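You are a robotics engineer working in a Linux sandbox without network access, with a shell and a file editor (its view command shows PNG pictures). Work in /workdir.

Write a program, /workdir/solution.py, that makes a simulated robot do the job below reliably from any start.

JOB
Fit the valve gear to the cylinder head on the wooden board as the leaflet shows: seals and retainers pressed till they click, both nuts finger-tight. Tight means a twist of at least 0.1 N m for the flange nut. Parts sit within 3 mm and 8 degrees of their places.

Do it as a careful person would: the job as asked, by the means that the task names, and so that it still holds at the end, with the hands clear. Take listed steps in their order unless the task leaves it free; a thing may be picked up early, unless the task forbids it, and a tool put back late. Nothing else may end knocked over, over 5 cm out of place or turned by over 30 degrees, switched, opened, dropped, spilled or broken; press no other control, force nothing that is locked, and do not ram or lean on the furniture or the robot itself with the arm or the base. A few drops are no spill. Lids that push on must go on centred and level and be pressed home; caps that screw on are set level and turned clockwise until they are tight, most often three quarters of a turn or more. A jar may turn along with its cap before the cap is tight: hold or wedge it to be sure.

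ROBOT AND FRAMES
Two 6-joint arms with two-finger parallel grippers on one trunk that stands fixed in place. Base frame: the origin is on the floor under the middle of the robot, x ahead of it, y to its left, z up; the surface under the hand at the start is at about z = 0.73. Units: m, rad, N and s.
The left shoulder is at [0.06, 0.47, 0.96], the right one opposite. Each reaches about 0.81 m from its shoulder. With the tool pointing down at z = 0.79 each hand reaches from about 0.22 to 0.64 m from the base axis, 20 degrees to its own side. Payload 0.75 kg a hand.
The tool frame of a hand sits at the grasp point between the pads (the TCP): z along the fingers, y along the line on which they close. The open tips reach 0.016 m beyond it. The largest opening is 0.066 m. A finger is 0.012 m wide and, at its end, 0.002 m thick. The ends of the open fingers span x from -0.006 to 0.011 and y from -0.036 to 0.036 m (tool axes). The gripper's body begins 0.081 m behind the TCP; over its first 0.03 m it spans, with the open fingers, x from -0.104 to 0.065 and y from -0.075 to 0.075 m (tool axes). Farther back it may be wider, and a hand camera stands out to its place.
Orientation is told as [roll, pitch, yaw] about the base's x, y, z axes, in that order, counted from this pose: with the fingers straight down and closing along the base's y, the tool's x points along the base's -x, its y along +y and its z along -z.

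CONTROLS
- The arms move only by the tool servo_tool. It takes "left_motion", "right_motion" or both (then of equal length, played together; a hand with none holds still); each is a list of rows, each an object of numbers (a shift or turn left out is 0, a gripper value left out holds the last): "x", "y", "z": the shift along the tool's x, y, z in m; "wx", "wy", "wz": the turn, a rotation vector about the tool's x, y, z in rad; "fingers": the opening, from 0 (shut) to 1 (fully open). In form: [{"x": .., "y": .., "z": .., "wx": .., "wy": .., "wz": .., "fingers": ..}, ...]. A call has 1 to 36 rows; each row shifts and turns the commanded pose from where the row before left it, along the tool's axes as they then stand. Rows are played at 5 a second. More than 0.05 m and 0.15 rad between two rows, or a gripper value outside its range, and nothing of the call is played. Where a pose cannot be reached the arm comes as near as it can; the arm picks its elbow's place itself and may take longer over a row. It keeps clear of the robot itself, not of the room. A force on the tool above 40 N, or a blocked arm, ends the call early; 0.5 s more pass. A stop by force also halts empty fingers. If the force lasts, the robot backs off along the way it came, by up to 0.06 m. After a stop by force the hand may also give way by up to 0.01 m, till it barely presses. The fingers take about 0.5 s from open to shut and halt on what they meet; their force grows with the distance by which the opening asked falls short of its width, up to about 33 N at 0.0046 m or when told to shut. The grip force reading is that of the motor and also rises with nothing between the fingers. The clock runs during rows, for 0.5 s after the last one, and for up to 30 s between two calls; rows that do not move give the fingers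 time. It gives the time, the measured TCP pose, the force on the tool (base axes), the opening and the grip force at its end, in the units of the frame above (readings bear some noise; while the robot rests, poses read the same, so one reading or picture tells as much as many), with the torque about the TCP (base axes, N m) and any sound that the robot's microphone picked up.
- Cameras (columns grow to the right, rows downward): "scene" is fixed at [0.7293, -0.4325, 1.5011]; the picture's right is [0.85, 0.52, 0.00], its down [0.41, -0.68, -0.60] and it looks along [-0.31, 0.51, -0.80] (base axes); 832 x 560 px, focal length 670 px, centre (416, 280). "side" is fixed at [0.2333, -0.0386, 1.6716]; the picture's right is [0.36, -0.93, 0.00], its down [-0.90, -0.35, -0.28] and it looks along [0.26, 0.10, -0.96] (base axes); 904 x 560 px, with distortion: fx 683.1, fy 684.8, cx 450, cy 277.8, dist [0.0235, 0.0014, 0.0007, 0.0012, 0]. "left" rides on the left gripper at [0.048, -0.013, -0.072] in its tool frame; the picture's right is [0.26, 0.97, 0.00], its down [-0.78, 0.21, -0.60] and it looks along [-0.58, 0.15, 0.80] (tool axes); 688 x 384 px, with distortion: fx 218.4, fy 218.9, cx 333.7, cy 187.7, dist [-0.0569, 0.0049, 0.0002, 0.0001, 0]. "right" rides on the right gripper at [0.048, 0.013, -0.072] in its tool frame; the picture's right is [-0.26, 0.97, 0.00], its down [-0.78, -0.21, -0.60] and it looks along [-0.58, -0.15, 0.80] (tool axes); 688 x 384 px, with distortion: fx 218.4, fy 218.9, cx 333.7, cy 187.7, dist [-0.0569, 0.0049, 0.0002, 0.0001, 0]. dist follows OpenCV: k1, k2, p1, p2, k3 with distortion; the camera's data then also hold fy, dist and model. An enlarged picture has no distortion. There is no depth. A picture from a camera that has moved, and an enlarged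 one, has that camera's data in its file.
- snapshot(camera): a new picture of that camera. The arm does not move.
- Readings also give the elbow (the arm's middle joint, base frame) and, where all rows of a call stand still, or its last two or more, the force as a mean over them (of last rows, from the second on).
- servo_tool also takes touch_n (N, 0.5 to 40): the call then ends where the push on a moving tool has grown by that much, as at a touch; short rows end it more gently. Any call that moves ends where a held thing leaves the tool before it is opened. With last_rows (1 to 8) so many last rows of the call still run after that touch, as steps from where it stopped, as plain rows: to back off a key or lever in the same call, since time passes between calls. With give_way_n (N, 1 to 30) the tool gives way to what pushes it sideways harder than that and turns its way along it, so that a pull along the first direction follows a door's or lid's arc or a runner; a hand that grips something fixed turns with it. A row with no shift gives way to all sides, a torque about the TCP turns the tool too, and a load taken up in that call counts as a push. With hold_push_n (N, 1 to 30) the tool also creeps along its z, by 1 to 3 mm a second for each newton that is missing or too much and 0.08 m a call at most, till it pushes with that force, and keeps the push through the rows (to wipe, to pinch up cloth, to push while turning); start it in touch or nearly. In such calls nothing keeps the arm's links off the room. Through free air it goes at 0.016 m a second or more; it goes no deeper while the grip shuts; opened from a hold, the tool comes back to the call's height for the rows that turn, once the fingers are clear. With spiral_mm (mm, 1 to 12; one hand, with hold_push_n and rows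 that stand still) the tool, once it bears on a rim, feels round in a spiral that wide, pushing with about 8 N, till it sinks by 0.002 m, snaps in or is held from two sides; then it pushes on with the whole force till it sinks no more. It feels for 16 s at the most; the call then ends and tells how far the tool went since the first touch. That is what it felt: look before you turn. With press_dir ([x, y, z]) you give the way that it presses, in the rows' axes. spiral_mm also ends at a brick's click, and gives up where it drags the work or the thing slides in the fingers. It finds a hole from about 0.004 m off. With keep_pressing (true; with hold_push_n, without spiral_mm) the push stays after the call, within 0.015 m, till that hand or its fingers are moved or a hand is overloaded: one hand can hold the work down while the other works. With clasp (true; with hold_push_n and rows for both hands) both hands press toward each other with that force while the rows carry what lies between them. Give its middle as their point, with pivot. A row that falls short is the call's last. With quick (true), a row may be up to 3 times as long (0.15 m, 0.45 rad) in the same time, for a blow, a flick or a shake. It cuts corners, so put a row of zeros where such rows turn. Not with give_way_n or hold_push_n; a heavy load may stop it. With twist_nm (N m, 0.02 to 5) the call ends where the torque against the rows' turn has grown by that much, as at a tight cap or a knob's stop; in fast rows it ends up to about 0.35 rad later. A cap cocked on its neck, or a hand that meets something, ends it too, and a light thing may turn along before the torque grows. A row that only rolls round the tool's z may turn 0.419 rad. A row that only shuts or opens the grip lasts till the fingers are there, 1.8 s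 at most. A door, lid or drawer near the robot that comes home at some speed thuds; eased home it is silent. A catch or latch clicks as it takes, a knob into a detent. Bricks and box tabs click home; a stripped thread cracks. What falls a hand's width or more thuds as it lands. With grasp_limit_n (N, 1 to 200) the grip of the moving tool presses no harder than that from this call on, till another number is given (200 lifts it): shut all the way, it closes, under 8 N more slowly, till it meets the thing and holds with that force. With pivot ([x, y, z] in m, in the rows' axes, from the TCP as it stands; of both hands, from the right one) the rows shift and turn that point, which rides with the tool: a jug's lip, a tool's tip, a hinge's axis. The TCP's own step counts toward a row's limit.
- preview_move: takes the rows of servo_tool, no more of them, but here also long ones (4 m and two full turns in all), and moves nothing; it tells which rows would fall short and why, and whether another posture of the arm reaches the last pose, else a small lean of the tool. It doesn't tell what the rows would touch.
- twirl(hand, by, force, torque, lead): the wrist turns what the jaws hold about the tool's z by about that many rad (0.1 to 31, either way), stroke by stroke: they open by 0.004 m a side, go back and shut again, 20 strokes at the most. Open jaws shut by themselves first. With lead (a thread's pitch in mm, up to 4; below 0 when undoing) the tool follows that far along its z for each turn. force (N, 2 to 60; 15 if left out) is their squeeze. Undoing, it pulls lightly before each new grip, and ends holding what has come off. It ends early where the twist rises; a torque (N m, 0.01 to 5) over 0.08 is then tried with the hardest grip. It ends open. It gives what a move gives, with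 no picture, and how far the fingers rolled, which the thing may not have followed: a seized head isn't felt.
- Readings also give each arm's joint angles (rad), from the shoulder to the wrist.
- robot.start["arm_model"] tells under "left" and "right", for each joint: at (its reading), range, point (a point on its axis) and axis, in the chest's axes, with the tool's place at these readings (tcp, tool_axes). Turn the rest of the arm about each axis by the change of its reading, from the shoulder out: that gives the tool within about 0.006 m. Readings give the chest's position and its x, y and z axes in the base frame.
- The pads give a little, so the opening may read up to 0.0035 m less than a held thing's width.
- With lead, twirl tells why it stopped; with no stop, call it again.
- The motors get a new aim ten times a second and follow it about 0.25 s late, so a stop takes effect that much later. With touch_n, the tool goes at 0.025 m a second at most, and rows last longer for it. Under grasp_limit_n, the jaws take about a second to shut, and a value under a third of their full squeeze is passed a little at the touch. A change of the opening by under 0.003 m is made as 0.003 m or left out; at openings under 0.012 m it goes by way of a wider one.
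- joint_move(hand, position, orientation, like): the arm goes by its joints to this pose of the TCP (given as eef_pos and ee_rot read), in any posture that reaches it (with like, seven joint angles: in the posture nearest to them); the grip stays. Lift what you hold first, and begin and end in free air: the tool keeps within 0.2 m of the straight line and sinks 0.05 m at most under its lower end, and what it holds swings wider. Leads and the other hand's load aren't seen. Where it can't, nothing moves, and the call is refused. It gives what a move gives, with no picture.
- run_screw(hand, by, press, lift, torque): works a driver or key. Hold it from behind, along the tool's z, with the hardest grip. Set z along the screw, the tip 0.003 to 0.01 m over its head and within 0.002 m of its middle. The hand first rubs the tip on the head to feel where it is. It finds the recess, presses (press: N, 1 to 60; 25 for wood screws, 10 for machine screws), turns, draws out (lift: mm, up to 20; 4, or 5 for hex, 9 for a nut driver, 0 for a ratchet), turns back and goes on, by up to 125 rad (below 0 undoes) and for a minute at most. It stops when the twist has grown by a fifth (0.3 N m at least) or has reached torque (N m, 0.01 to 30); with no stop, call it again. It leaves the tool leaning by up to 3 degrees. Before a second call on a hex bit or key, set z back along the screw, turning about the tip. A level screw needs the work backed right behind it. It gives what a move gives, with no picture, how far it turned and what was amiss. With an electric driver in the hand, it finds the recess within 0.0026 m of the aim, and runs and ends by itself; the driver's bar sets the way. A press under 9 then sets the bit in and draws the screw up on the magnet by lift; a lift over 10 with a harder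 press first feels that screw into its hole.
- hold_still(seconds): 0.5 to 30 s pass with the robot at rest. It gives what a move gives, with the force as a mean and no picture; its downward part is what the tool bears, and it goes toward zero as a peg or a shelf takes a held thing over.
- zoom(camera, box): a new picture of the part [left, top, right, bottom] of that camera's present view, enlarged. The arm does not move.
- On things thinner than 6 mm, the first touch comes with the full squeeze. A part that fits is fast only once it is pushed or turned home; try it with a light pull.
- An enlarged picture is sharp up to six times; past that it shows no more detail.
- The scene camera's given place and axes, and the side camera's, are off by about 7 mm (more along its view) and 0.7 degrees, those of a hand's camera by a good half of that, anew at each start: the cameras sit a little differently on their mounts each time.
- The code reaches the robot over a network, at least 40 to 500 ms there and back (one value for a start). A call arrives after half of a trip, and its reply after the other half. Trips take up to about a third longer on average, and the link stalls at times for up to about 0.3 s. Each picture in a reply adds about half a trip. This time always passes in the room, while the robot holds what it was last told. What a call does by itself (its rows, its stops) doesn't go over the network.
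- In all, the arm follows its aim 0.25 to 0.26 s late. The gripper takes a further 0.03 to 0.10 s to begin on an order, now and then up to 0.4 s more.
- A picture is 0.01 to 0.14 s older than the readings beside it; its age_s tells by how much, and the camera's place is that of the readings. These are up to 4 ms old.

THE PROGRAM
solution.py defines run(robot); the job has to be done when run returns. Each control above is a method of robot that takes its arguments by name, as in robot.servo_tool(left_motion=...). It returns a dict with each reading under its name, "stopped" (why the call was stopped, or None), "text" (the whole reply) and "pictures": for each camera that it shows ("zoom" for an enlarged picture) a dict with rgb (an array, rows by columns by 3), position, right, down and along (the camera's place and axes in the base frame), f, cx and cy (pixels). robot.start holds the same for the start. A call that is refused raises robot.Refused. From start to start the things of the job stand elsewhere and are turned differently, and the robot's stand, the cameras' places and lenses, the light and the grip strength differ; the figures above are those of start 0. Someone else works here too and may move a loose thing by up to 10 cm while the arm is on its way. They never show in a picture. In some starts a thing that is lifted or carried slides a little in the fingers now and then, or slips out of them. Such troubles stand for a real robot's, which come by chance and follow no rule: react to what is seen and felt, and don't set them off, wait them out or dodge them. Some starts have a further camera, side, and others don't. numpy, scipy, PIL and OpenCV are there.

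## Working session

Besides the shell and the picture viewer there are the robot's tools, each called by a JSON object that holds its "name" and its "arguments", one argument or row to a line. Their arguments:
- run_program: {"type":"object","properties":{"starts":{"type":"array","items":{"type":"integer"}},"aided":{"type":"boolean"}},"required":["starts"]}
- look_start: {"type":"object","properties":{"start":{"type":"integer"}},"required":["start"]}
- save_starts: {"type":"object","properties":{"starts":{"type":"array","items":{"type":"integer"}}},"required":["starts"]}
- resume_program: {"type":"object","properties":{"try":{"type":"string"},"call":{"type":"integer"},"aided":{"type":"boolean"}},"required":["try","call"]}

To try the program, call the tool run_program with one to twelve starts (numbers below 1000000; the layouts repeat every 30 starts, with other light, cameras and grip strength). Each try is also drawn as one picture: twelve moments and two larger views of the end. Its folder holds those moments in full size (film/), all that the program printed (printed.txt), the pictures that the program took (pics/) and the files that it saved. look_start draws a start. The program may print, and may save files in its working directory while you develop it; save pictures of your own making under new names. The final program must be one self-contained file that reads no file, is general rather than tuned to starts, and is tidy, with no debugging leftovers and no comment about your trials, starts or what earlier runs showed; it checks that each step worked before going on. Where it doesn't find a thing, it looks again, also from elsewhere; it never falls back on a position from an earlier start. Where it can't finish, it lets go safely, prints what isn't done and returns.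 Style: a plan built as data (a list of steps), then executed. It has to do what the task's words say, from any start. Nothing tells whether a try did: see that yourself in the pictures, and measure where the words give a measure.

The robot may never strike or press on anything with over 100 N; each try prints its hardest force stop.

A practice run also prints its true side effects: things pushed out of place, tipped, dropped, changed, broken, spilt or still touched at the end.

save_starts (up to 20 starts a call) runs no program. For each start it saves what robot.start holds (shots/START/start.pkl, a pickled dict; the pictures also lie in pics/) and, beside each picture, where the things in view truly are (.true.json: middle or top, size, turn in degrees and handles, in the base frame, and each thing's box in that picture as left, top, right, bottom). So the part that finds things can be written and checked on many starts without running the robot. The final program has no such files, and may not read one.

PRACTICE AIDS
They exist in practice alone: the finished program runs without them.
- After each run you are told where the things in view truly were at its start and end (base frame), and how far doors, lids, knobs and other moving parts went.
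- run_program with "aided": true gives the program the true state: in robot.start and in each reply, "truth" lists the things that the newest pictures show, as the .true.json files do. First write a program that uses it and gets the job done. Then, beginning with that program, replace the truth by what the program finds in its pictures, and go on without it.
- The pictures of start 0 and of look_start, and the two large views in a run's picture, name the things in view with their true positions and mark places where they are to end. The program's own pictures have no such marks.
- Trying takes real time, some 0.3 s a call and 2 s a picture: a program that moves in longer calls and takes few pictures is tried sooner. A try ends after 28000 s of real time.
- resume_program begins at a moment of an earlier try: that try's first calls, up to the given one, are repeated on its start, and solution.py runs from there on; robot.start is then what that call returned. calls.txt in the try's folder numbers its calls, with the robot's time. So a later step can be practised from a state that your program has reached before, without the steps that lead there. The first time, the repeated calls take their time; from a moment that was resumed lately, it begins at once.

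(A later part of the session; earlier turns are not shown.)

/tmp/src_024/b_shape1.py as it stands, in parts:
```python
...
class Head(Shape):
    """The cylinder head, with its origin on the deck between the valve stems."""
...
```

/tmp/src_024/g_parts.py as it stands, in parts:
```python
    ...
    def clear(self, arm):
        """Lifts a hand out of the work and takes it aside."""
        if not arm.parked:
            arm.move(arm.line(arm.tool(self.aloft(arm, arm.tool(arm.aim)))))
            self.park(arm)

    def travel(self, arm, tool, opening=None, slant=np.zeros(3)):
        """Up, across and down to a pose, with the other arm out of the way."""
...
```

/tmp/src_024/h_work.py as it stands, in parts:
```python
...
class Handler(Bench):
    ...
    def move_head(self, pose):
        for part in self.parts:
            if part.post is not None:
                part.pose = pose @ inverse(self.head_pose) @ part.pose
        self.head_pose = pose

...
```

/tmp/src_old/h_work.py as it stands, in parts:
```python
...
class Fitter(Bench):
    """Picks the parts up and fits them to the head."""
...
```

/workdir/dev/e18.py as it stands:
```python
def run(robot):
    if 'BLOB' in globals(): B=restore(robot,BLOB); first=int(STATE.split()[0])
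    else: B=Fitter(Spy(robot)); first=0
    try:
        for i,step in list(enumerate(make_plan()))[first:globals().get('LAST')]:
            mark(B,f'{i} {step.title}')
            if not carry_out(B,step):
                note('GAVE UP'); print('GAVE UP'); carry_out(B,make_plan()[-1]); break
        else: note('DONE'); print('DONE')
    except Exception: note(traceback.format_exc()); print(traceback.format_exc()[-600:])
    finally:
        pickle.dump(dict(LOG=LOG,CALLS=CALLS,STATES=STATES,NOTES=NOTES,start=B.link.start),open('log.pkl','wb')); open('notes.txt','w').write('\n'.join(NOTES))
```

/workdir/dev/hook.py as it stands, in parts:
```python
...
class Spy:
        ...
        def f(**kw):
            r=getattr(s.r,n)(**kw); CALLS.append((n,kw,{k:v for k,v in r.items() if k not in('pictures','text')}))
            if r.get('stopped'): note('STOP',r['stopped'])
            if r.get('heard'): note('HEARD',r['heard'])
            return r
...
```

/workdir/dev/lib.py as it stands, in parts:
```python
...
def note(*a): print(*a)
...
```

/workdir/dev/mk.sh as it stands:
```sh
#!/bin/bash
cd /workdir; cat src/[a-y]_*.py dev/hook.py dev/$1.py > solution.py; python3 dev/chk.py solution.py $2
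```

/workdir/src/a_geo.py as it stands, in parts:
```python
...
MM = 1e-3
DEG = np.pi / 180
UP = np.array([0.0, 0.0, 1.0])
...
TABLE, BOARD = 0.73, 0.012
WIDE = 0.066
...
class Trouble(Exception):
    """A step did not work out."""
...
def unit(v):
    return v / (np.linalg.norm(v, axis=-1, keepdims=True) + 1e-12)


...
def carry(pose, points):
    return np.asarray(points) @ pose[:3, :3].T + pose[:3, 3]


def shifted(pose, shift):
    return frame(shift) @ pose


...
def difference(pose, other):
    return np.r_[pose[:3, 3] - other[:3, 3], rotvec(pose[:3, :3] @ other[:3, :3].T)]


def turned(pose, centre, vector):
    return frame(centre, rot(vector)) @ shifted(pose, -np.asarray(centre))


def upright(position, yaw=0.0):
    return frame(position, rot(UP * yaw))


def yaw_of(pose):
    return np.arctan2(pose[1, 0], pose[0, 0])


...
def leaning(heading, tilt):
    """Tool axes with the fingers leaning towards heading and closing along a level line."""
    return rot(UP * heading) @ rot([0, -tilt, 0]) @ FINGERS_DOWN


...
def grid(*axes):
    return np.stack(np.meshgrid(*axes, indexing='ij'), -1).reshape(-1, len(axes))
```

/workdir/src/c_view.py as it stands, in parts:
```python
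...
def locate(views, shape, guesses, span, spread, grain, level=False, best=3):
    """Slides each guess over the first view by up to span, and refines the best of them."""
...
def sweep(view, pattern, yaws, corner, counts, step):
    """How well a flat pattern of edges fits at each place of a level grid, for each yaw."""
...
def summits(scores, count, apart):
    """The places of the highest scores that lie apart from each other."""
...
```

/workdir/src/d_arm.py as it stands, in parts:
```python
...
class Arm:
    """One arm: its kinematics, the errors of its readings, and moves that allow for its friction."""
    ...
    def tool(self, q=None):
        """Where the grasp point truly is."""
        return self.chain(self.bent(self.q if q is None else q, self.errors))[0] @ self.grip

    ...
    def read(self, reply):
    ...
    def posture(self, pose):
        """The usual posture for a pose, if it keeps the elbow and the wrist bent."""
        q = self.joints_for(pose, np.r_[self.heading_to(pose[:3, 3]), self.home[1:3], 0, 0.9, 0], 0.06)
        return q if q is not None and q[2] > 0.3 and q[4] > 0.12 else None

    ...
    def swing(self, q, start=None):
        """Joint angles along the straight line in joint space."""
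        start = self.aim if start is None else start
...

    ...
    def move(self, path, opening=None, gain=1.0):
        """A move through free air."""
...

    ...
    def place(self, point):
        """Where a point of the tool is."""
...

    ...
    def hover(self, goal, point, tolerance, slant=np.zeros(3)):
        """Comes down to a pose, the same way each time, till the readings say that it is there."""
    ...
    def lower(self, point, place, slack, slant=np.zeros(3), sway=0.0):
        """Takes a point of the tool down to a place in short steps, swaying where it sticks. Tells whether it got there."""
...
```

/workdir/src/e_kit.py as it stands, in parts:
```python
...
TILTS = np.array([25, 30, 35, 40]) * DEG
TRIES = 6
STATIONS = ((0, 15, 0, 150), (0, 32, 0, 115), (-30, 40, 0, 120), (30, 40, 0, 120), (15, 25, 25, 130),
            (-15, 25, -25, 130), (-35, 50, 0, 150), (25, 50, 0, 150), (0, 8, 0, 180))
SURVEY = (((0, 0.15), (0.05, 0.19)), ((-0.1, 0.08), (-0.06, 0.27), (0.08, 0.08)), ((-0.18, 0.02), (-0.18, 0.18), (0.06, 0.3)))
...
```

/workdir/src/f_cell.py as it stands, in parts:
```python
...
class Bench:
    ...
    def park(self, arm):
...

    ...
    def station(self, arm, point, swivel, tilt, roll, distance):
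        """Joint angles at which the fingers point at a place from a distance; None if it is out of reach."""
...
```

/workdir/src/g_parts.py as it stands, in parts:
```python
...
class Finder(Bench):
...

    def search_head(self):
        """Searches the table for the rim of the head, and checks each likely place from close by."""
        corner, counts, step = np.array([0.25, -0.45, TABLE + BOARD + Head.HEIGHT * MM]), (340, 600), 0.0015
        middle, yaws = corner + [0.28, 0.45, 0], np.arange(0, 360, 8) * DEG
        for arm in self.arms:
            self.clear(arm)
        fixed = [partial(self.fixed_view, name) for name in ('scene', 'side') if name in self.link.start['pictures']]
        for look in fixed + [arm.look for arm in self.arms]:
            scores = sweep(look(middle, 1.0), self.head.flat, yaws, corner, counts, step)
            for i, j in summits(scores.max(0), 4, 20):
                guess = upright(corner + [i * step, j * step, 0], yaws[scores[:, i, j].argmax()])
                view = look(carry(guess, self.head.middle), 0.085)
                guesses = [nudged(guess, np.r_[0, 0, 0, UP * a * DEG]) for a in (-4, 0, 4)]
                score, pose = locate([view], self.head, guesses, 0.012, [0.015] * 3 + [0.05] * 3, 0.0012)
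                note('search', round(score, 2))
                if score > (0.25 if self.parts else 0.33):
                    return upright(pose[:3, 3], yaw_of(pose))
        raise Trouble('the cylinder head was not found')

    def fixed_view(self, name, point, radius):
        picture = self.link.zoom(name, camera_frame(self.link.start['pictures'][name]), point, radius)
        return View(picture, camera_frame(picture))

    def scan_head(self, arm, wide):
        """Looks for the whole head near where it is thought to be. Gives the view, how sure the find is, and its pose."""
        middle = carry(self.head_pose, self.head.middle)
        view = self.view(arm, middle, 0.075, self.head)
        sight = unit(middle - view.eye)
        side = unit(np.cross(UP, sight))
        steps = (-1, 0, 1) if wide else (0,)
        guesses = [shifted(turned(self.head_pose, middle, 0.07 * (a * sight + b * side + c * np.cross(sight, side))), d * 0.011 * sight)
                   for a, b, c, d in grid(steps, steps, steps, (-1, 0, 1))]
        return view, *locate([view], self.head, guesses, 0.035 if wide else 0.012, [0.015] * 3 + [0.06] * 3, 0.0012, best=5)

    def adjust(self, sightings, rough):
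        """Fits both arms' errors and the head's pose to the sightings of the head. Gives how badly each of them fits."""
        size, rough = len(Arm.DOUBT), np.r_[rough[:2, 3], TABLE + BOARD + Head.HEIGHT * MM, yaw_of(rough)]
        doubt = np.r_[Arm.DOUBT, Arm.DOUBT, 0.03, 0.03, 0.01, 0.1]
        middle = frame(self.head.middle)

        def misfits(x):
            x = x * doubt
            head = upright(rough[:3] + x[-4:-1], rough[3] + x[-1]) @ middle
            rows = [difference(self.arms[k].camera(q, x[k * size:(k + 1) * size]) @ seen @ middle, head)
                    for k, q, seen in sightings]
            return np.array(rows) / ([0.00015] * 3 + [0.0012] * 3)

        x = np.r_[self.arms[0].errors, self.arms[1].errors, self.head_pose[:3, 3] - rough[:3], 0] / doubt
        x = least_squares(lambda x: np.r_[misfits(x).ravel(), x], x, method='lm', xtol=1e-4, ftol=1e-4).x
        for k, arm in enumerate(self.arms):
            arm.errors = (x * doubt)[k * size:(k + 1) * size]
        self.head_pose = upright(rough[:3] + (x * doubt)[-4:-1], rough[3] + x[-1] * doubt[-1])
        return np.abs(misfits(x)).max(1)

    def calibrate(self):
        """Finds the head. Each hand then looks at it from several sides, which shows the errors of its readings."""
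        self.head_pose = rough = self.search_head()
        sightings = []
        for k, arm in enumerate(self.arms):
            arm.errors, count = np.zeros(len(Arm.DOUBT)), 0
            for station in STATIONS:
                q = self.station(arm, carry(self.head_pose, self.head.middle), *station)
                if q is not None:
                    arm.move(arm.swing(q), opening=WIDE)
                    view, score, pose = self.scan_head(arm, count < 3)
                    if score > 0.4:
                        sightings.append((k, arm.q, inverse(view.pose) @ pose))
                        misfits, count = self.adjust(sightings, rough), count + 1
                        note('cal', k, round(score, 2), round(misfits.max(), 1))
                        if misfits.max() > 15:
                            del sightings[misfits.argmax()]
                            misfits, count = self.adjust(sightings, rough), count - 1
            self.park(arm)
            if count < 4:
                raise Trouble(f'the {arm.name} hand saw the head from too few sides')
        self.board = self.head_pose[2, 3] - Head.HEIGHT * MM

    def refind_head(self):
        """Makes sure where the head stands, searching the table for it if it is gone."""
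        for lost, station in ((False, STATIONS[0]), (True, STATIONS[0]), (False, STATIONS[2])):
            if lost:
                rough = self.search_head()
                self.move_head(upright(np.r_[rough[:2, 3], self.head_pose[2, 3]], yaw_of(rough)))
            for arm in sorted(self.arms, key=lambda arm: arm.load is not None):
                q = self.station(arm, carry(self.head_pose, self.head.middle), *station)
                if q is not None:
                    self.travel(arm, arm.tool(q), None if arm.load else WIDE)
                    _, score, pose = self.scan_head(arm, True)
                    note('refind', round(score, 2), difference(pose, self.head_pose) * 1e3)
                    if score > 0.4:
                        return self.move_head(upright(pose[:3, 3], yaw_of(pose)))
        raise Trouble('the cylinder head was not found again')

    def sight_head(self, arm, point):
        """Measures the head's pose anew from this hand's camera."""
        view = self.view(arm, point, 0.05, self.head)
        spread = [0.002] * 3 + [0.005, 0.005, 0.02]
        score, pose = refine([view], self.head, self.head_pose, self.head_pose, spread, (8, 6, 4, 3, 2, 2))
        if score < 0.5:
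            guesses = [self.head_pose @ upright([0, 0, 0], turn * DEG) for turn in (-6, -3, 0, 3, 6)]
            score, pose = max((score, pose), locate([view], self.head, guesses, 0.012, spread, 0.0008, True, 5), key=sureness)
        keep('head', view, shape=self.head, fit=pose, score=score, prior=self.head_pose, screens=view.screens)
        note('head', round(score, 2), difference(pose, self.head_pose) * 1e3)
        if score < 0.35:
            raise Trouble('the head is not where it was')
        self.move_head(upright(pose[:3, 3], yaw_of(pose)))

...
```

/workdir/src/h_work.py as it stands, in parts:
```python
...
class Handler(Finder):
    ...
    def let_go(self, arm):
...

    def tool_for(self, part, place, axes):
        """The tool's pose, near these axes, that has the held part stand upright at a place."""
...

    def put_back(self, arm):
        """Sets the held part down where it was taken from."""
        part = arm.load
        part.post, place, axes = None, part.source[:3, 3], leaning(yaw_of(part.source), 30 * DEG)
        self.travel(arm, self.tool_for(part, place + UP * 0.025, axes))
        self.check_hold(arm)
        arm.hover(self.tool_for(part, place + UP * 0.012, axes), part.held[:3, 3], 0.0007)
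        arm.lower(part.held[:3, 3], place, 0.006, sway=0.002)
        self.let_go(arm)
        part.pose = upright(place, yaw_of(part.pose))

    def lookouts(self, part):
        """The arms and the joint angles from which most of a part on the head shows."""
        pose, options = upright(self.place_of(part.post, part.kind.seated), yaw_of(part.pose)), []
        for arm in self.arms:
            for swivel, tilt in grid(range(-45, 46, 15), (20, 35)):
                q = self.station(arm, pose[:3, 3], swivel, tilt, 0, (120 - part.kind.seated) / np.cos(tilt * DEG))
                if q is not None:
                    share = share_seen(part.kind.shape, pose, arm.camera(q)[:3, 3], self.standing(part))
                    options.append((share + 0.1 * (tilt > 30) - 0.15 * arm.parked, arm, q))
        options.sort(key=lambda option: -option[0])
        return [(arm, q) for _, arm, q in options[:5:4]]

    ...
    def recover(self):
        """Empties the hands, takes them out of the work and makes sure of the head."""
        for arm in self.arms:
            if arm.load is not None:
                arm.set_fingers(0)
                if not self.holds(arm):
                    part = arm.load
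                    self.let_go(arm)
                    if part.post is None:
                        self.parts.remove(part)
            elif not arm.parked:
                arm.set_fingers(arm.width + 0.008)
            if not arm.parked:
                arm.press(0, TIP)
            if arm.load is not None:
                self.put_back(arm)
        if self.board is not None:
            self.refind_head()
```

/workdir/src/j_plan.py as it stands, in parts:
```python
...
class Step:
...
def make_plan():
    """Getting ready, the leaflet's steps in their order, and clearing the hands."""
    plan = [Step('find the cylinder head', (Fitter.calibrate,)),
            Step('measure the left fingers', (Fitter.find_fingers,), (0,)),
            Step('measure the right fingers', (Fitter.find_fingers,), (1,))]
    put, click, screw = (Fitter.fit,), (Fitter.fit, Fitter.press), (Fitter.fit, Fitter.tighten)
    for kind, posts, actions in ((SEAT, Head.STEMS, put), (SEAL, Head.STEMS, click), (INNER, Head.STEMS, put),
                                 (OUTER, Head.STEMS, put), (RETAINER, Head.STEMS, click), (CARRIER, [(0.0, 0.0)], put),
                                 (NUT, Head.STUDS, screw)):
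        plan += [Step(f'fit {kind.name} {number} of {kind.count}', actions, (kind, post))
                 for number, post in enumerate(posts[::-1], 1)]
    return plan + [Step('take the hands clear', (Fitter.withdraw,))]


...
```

```bash
cd /workdir && cp -r src /tmp/src_026 && python3 - <<'E'
import re
p='src/g_parts.py'; s=open(p).read()
a=s.index("    def search_head(self):"); b=s.index("    def fixed_view(")
s=s[:a]+'''    def search_head(self, look):
        """Searches a picture of the table for the rim of the head, and enlarges each likely place. Gives the best find."""
        corner, counts, step = TABLE_MIDDLE - [0.28, 0.45, 0], (340, 600), 0.0015
        yaws, finds = np.arange(0, 360, 8) * DEG, []
        scores = sweep(look(TABLE_MIDDLE, 1.0), self.head.flat, yaws, corner, counts, step)
        for i, j in summits(scores.max(0), 3, 20):
            guess = upright(corner + [i * step, j * step, 0], yaws[scores[:, i, j].argmax()])
            view = look(carry(guess, self.head.middle), 0.085)
            for quarter in range(0, 360, 90):
                guesses = [guess @ upright([0, 0, 0], (quarter + turn) * DEG) for turn in (-8, -4, 0, 4, 8)]
                finds.append(locate([view], self.head, guesses, 0.02, [0.015] * 3 + [0.05] * 3, 0.0012, best=2))
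            note('search', [round(f[0], 2) for f in finds[-4:]])
            if max(finds, key=sureness)[0] > 0.55:
                break
        return max(finds, key=sureness)

    def likely_heads(self):
        """Where the head may stand: where it stood, then what each camera finds with the arms in one place after another."""
        if self.head_pose is not None:
            yield self.head_pose
        fixed = [partial(self.fixed_view, name) for name in ('scene', 'side') if name in self.link.start['pictures']]
        for arm in [None] + self.arms:
            if arm is not None:
                for each in self.arms:
                    self.clear(each)
                arm.move(arm.swing(self.station(arm, TABLE_MIDDLE, *STATIONS[0])))
            for look in ([] if arm is None else [arm.look]) + fixed * (not globals().get('NOFIXED')):
                score, pose = self.search_head(look)
                if score > 0.25:
                    yield upright(np.r_[pose[:2, 3], TABLE_MIDDLE[2]], yaw_of(pose))

    def find_head(self):
        """Makes sure from close by where the head stands and which way round."""
        for guess in self.likely_heads():
            self.move_head(guess)
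            for arm in sorted(self.arms, key=lambda arm: (arm.load is not None, arm.parked)):
                q = self.station(arm, carry(guess, self.head.middle), *STATIONS[0])
                if q is not None:
                    self.travel(arm, arm.tool(q), None if arm.load else WIDE)
                    _, score, pose = self.scan_head(arm, True, (0, np.pi))
                    note('find head', round(score, 2), difference(pose, self.head_pose) * 1e3)
                    if score > 0.42:
                        return self.move_head(upright(pose[:3, 3], yaw_of(pose)))
        raise Trouble('the cylinder head was not found')

'''+s[b:]
a=s.index("    def scan_head("); b=s.index("    def adjust(")
s=s[:a]+'''    def scan_head(self, arm, wide, turns=(0,)):
        """Looks for the whole head near where it is thought to be. Gives the view, how sure the find is, and its pose."""
        middle = carry(self.head_pose, self.head.middle)
        view = self.view(arm, middle, 0.075, self.head)
        sight = unit(middle - view.eye)
        side = unit(np.cross(UP, sight))
        steps, finds = (-1, 0, 1) if wide else (0,), []
        for turn in turns:
            pose = self.head_pose @ upright([0, 0, 0], turn)
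            guesses = [shifted(turned(pose, middle, 0.07 * (a * sight + b * side + c * np.cross(sight, side))), d * 0.011 * sight)
                       for a, b, c, d in grid(steps, steps, steps, (-1, 0, 1))]
            finds.append(locate([view], self.head, guesses, 0.035 if wide else 0.012, [0.015] * 3 + [0.06] * 3, 0.0012, best=5))
        if len(turns) > 1: note('ends', [round(f[0], 2) for f in finds])
        return view, *max(finds, key=sureness)

'''+s[b:]
s=s.replace("np.r_[rough[:2, 3], TABLE + BOARD + Head.HEIGHT * MM, yaw_of(rough)]","np.r_[rough[:2, 3], TABLE_MIDDLE[2], yaw_of(rough)]")
a=s.index("    def calibrate("); b=s.index("            for station in STATIONS:")
s=s[:a]+'''    def calibrate(self):
        """Each hand looks at the head from several sides, which shows the errors of its readings."""
        rough, sightings = self.head_pose, []
        for k, arm in enumerate(self.arms):
            arm.errors, count = np.zeros(len(Arm.DOUBT)), 0
            self.clear(self.arms[1 - k])
'''+s[b:]
s=s.replace("""            self.park(arm)
            if count < 4:""","""            if count < 4:""")
a=s.index("    def refind_head("); b=s.index("    def sight_head(")
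s=s[:a]+s[b:]
open(p,'w').write(s)
p='src/e_kit.py'; s=open(p).read()
s=s.replace("TRIES = 6\n","TRIES = 6\nTABLE_MIDDLE = np.array([0.53, 0, TABLE + BOARD + Head.HEIGHT * MM])  # at the height of the head's deck\n")
open(p,'w').write(s)
p='src/h_work.py'; s=open(p).read()
s=s.replace("            self.refind_head()","            self.find_head()")
open(p,'w').write(s)
p='src/j_plan.py'; s=open(p).read()
s=s.replace("Step('find the cylinder head', (Fitter.calibrate,))","Step('find the cylinder head', (Fitter.find_head, Fitter.calibrate))")
open(p,'w').write(s)
E
grep -n "aloft\|def clear\|def park" src/*.py; sed -n '700,900p' runs/025_start13/notes.txt >/dev/null; grep -n "" runs/025_start13/notes.txt | awk '$2>=820 && $2<=860' | cut -c1-170 | tail -32
```

```text
src/f_cell.py:45:    def clearance(self, arm, tool, opening, columns):
src/f_cell.py:71:    def aloft(self, arm, tool):
src/f_cell.py:81:    def park(self, arm):
src/f_cell.py:88:    def clear(self, arm):
src/f_cell.py:91:            arm.move(arm.line(arm.tool(self.aloft(arm, arm.tool(arm.aim)))))
src/f_cell.py:100:        up, over = self.aloft(arm, arm.tool(arm.aim)), self.aloft(arm, near)
464: 820 head 0.66 [-0.   0.2 -0.1 -0.3  0.6  0.6]
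465: 820   hover [ 2.2  1.5 -3.9]
466: 821   hover [-0.   0.5  0.5]
467: 826 hold 0.56 0.0174 [-12.6  -1.9  38.6] [-0.7 -0.3  0.8  7.2 -2.7 -7.6]
468: 826 down False [ 0.9  0.7 71.1] lag 5.6
469: 828 head 0.64 [ 0.2  0.   0.2  0.1  0.2 -0.3]
470: 828   hover [-1.  -0.5 -3.8]
471: 829   hover [-0.6  0.2 -0.3]
472: 835 hold 0.54 0.0174 [-13.6  -2.4  39.5] [ -1.   -0.5   1.   16.   -6.2 -13.2]
473: 835 down False [-1.1 -0.9 70.8] lag 7.7
474: 836 TROUBLE the rocker carrier does not go down its post
475: 840 hold 0.51 0.0174 [-14.3  -2.8  40.4] [-0.8 -0.3  0.9  8.7 -1.5 -9.6]
476: 840   hover [ 0.6 -2.8 12.1]
477: 841   hover [-1.   3.5  1.8]
478: 842   hover [ 0.7 -0.3  2. ]
479: 843   hover [-1.5 -0.4 -0.9]
480: 844   hover [ 1.2  0.7 -0.8]
481: 845   hover [0.5 0.6 1. ]
482: 850 TROUBLE out of the right arm's reach
483: 854 hold 0.47 0.0174 [-15.2  -3.8  41.4] [ -0.9  -1.    0.9  35.3  -3.  -17.4]
484: 854   hover [-3.  -2.9  6.7]
485: 854 TROUBLE out of the right arm's reach
486: 858 hold 0.48 0.0174 [-16.1  -4.3  42.2] [ -0.8  -0.6   0.9  20.9  -0.3 -15.8]
487: 858   hover [ 1.4 -0.8 13.6]
488: 858 TROUBLE out of the right arm's reach
489: 860 TROUBLE out of the right arm's reach
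490: 860 GAVE UP
491: 860 TROUBLE out of the right arm's reach
```

```bash
cd /workdir && python3 - <<'E'
p='src/g_parts.py'; s=open(p).read()
old=s[s.index("        for arm in [None] + self.arms:"):s.index("                score, pose = self.search_head(look)")]
new='''        for arm in [None] + self.arms:
            looks = fixed * (not globals().get('NOFIXED'))
            if arm is not None and (q := self.station(arm, TABLE_MIDDLE, *STATIONS[0])) is not None:
                for each in self.arms:
                    self.clear(each)
                arm.move(arm.swing(q))
                looks = [arm.look] + looks
            for look in looks:
'''
s=s.replace(old,new); open(p,'w').write(s)
p='src/h_work.py'; s=open(p).read()
a=s.index("    def put_back("); b=s.index("    def lookouts(")
s=s[:a]+'''    def put_back(self, arm):
        """Sets the held part down where it was taken from, as nearly upright as the arm can."""
        part = arm.load
        part.post, place = None, part.source[:3, 3]
        level = self.tool_for(part, place, leaning(yaw_of(part.source), 30 * DEG))
        for lean in sorted(range(-90, 91, 5), key=abs):
            tool = turned(level, place, lean * DEG * level[:3, 1])
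            if -tool[2, 2] > np.cos(50 * DEG) and all(arm.posture(shifted(tool, UP * rise)) is not None for rise in (-0.008, 0.04)):
                break
        else:
            raise Trouble(f'there is no way to put the {part.kind.name} back')
        self.travel(arm, shifted(tool, UP * 0.025))
        arm.hover(shifted(tool, UP * 0.012), part.held[:3, 3], 0.0007)
        arm.lower(part.held[:3, 3], place, 0.006, sway=0.002)
        self.let_go(arm)
        part.pose = upright(place, yaw_of(part.pose))

'''+s[b:]
open(p,'w').write(s)
E
cat > dev/e19.py <<'E'
NOFIXED=True
LAST=1
E
cat dev/e18.py dev/e19.py > dev/e20.py; dev/mk.sh e20
```

```text
(no output)
```

{"name": "run_program", "arguments": {
  "starts": [13,2,7]
}}

```text
start 13: the program ran to its end; ended at 111 s after 43 calls; force stops 0; side effects: none; picture: runs/027_start13/film.png
truly, at the start (base frame, m): spring seat middle [0.479, 0.127, 0.752], turned -90.0 degrees; inner valve spring middle [0.536, 0.127, 0.759], turned -90.0 degrees; outer valve spring middle [0.536, 0.18, 0.759], turned -90.0 degrees; spring seat middle [0.479, -0.097, 0.752], turned -90.0 degrees; inner valve spring middle [0.536, -0.097, 0.759], turned -90.0 degrees; outer valve spring middle [0.536, -0.15, 0.759], turned -90.0 degrees; rocker carrier middle [0.595, -0.168, 0.751], turned -90.0 degrees; stem seal middle [0.479, 0.175, 0.748], turned -90.0 degrees; spring retainer middle [0.597, 0.123, 0.748], turned -90.0 degrees; flange nut middle [0.479, 0.22, 0.748], turned -90.0 degrees; stem seal middle [0.479, -0.145, 0.748], turned -90.0 degrees; spring retainer middle [0.597, -0.093, 0.748], turned -90.0 degrees; flange nut middle [0.479, -0.19, 0.748], turned -90.0 degrees; lapped cylinder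 head middle [0.54, 0.016, 0.806], turned -90.0 degrees; parts board middle [0.539, 0.015, 0.742], turned -90.0 degrees; float bowl middle [0.482, -0.27, 0.752], turned -90.0 degrees
truly, at the end (base frame, m): spring seat middle [0.479, 0.127, 0.752], turned -90.0 degrees; inner valve spring middle [0.536, 0.127, 0.759], turned -90.0 degrees; outer valve spring middle [0.536, 0.18, 0.759], turned -90.0 degrees; spring seat middle [0.479, -0.097, 0.752], turned -90.0 degrees; inner valve spring middle [0.536, -0.097, 0.759], turned -90.0 degrees; outer valve spring middle [0.536, -0.15, 0.759], turned -90.0 degrees; rocker carrier middle [0.595, -0.168, 0.751], turned -90.0 degrees; stem seal middle [0.479, 0.175, 0.748], turned -90.0 degrees; spring retainer middle [0.597, 0.123, 0.748], turned -90.0 degrees; flange nut middle [0.479, 0.22, 0.748], turned -90.0 degrees; stem seal middle [0.479, -0.145, 0.748], turned -90.0 degrees; spring retainer middle [0.597, -0.093, 0.748], turned -90.0 degrees; flange nut middle [0.479, -0.19, 0.748], turned -90.0 degrees; lapped cylinder head middle [0.54, 0.016, 0.806], turned -90.0 degrees; parts board middle [0.539, 0.015, 0.742], turned -90.0 degrees; float bowl middle [0.482, -0.27, 0.752], turned -90.0 degrees
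DONE

start 2: the program ran to its end; ended at 110 s after 43 calls; force stops 0; side effects: none; picture: runs/027_start2/film.png
truly, at the start (base frame, m): spring seat middle [0.479, 0.127, 0.752], turned -90.0 degrees; inner valve spring middle [0.536, 0.127, 0.759], turned -90.0 degrees; outer valve spring middle [0.536, 0.18, 0.759], turned -90.0 degrees; spring seat middle [0.479, -0.097, 0.752], turned -90.0 degrees; inner valve spring middle [0.536, -0.097, 0.759], turned -90.0 degrees; outer valve spring middle [0.536, -0.15, 0.759], turned -90.0 degrees; rocker carrier middle [0.595, -0.168, 0.751], turned -90.0 degrees; stem seal middle [0.479, 0.175, 0.748], turned -90.0 degrees; spring retainer middle [0.597, 0.123, 0.748], turned -90.0 degrees; flange nut middle [0.479, 0.22, 0.748], turned -90.0 degrees; stem seal middle [0.479, -0.145, 0.748], turned -90.0 degrees; spring retainer middle [0.597, -0.093, 0.748], turned -90.0 degrees; flange nut middle [0.479, -0.19, 0.748], turned -90.0 degrees; lapped cylinder head middle [0.541, 0.016, 0.806], turned -90.0 degrees; float bowl middle [0.482, -0.27, 0.752], turned -90.0 degrees; parts board middle [0.539, 0.015, 0.742], turned -90.0 degrees
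truly, at the end (base frame, m): spring seat middle [0.479, 0.127, 0.752], turned -90.0 degrees; inner valve spring middle [0.536, 0.127, 0.759], turned -90.0 degrees; outer valve spring middle [0.536, 0.18, 0.759], turned -90.0 degrees; spring seat middle [0.479, -0.097, 0.752], turned -90.0 degrees; inner valve spring middle [0.536, -0.097, 0.759], turned -90.0 degrees; outer valve spring middle [0.536, -0.15, 0.759], turned -90.0 degrees; rocker carrier middle [0.595, -0.168, 0.751], turned -90.0 degrees; stem seal middle [0.479, 0.175, 0.748], turned -90.0 degrees; spring retainer middle [0.597, 0.123, 0.748], turned -90.0 degrees; flange nut middle [0.479, 0.22, 0.748], turned -90.0 degrees; stem seal middle [0.479, -0.145, 0.748], turned -90.0 degrees; spring retainer middle [0.597, -0.093, 0.748], turned -90.0 degrees; flange nut middle [0.479, -0.19, 0.748], turned -90.0 degrees; lapped cylinder head middle [0.541, 0.016, 0.806], turned -90.0 degrees; parts board middle [0.539, 0.015, 0.742], turned -90.0 degrees; float bowl middle [0.482, -0.27, 0.752], turned -90.0 degrees
DONE

start 7: the program ran to its end; ended at 115 s after 43 calls; force stops 0; side effects: none; picture: runs/027_start7/film.png
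truly, at the start (base frame, m): spring seat middle [0.479, 0.127, 0.752], turned -90.0 degrees; inner valve spring middle [0.536, 0.127, 0.759], turned -90.0 degrees; outer valve spring middle [0.536, 0.18, 0.759], turned -90.0 degrees; spring seat middle [0.479, -0.097, 0.752], turned -90.0 degrees; inner valve spring middle [0.536, -0.097, 0.759], turned -90.0 degrees; outer valve spring middle [0.536, -0.15, 0.759], turned -90.0 degrees; rocker carrier middle [0.595, -0.168, 0.751], turned -90.0 degrees; stem seal middle [0.479, 0.175, 0.748], turned -90.0 degrees; spring retainer middle [0.597, 0.123, 0.748], turned -90.0 degrees; flange nut middle [0.479, 0.22, 0.748], turned -90.0 degrees; stem seal middle [0.479, -0.145, 0.748], turned -90.0 degrees; spring retainer middle [0.597, -0.093, 0.748], turned -90.0 degrees; flange nut middle [0.479, -0.19, 0.748], turned -90.0 degrees; float bowl middle [0.482, -0.27, 0.752], turned -90.0 degrees; jet baffle middle [0.467, -0.34, 0.735], turned -90.0 degrees; bowl nut middle [0.527, -0.335, 0.737], turned -90.0 degrees
truly, at the end (base frame, m): spring seat middle [0.479, 0.127, 0.752], turned -90.0 degrees; inner valve spring middle [0.536, 0.127, 0.759], turned -90.0 degrees; outer valve spring middle [0.536, 0.18, 0.759], turned -90.0 degrees; spring seat middle [0.479, -0.097, 0.752], turned -90.0 degrees; inner valve spring middle [0.536, -0.097, 0.759], turned -90.0 degrees; outer valve spring middle [0.536, -0.15, 0.759], turned -90.0 degrees; rocker carrier middle [0.595, -0.168, 0.751], turned -90.0 degrees; stem seal middle [0.479, 0.175, 0.748], turned -90.0 degrees; spring retainer middle [0.597, 0.123, 0.748], turned -90.0 degrees; flange nut middle [0.479, 0.22, 0.748], turned -90.0 degrees; stem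 seal middle [0.479, -0.145, 0.748], turned -90.0 degrees; spring retainer middle [0.597, -0.093, 0.748], turned -90.0 degrees; flange nut middle [0.479, -0.19, 0.748], turned -90.0 degrees; lapped cylinder head middle [0.541, 0.016, 0.806], turned -90.0 degrees; parts board middle [0.539, 0.015, 0.742], turned -90.0 degrees; float bowl middle [0.482, -0.27, 0.752], turned -90.0 degrees
DONE
```

```bash
cd /workdir; for r in runs/027_*; do grep -v " cal " $r/notes.txt | cut -c1-150;  grep " cal " $r/notes.txt | awk '{printf "%s ",$4} END{print $5}'; done
```

```text
   0 MARK 0 find the cylinder head
   5 search [0.67, 0.19, 0.55, 0.17]
   7 ends [0.67, 0.52]
   7 find head 0.67 [ -0.4  -1.3   1.  -28.2  24.   -1.1]
  43 DONE
0.67 0.67 0.69 0.67 0.66 0.68 0.7 0.65 0.67 0.7 0.69 0.7 0.7 0.71 0.7 0.68 0.69 2.2
   0 MARK 0 find the cylinder head
   5 search [0.63, 0.2, 0.5, 0.15]
   7 ends [0.62, 0.48]
   7 find head 0.62 [  0.1   2.7   0.9  52.8 -35.7   4.7]
  43 DONE
0.63 0.63 0.65 0.63 0.62 0.65 0.64 0.61 0.64 0.7 0.67 0.7 0.7 0.7 0.7 0.67 0.68 2.1
   0 MARK 0 find the cylinder head
   5 search [0.7, 0.26, 0.56, 0.19]
   7 ends [0.69, 0.55]
   7 find head 0.69 [  2.3   0.8  -1.2   9.6 -56.8   3. ]
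  43 DONE
0.68 0.69 0.71 0.69 0.7 0.7 0.72 0.67 0.69 0.7 0.69 0.71 0.7 0.71 0.7 0.68 0.7 2.5
```

```bash
cd /workdir && sed -i "s/looks = fixed \* (not globals().get('NOFIXED'))/looks = fixed/" src/g_parts.py && dev/mk.sh e18
```

```text
(no output)
```

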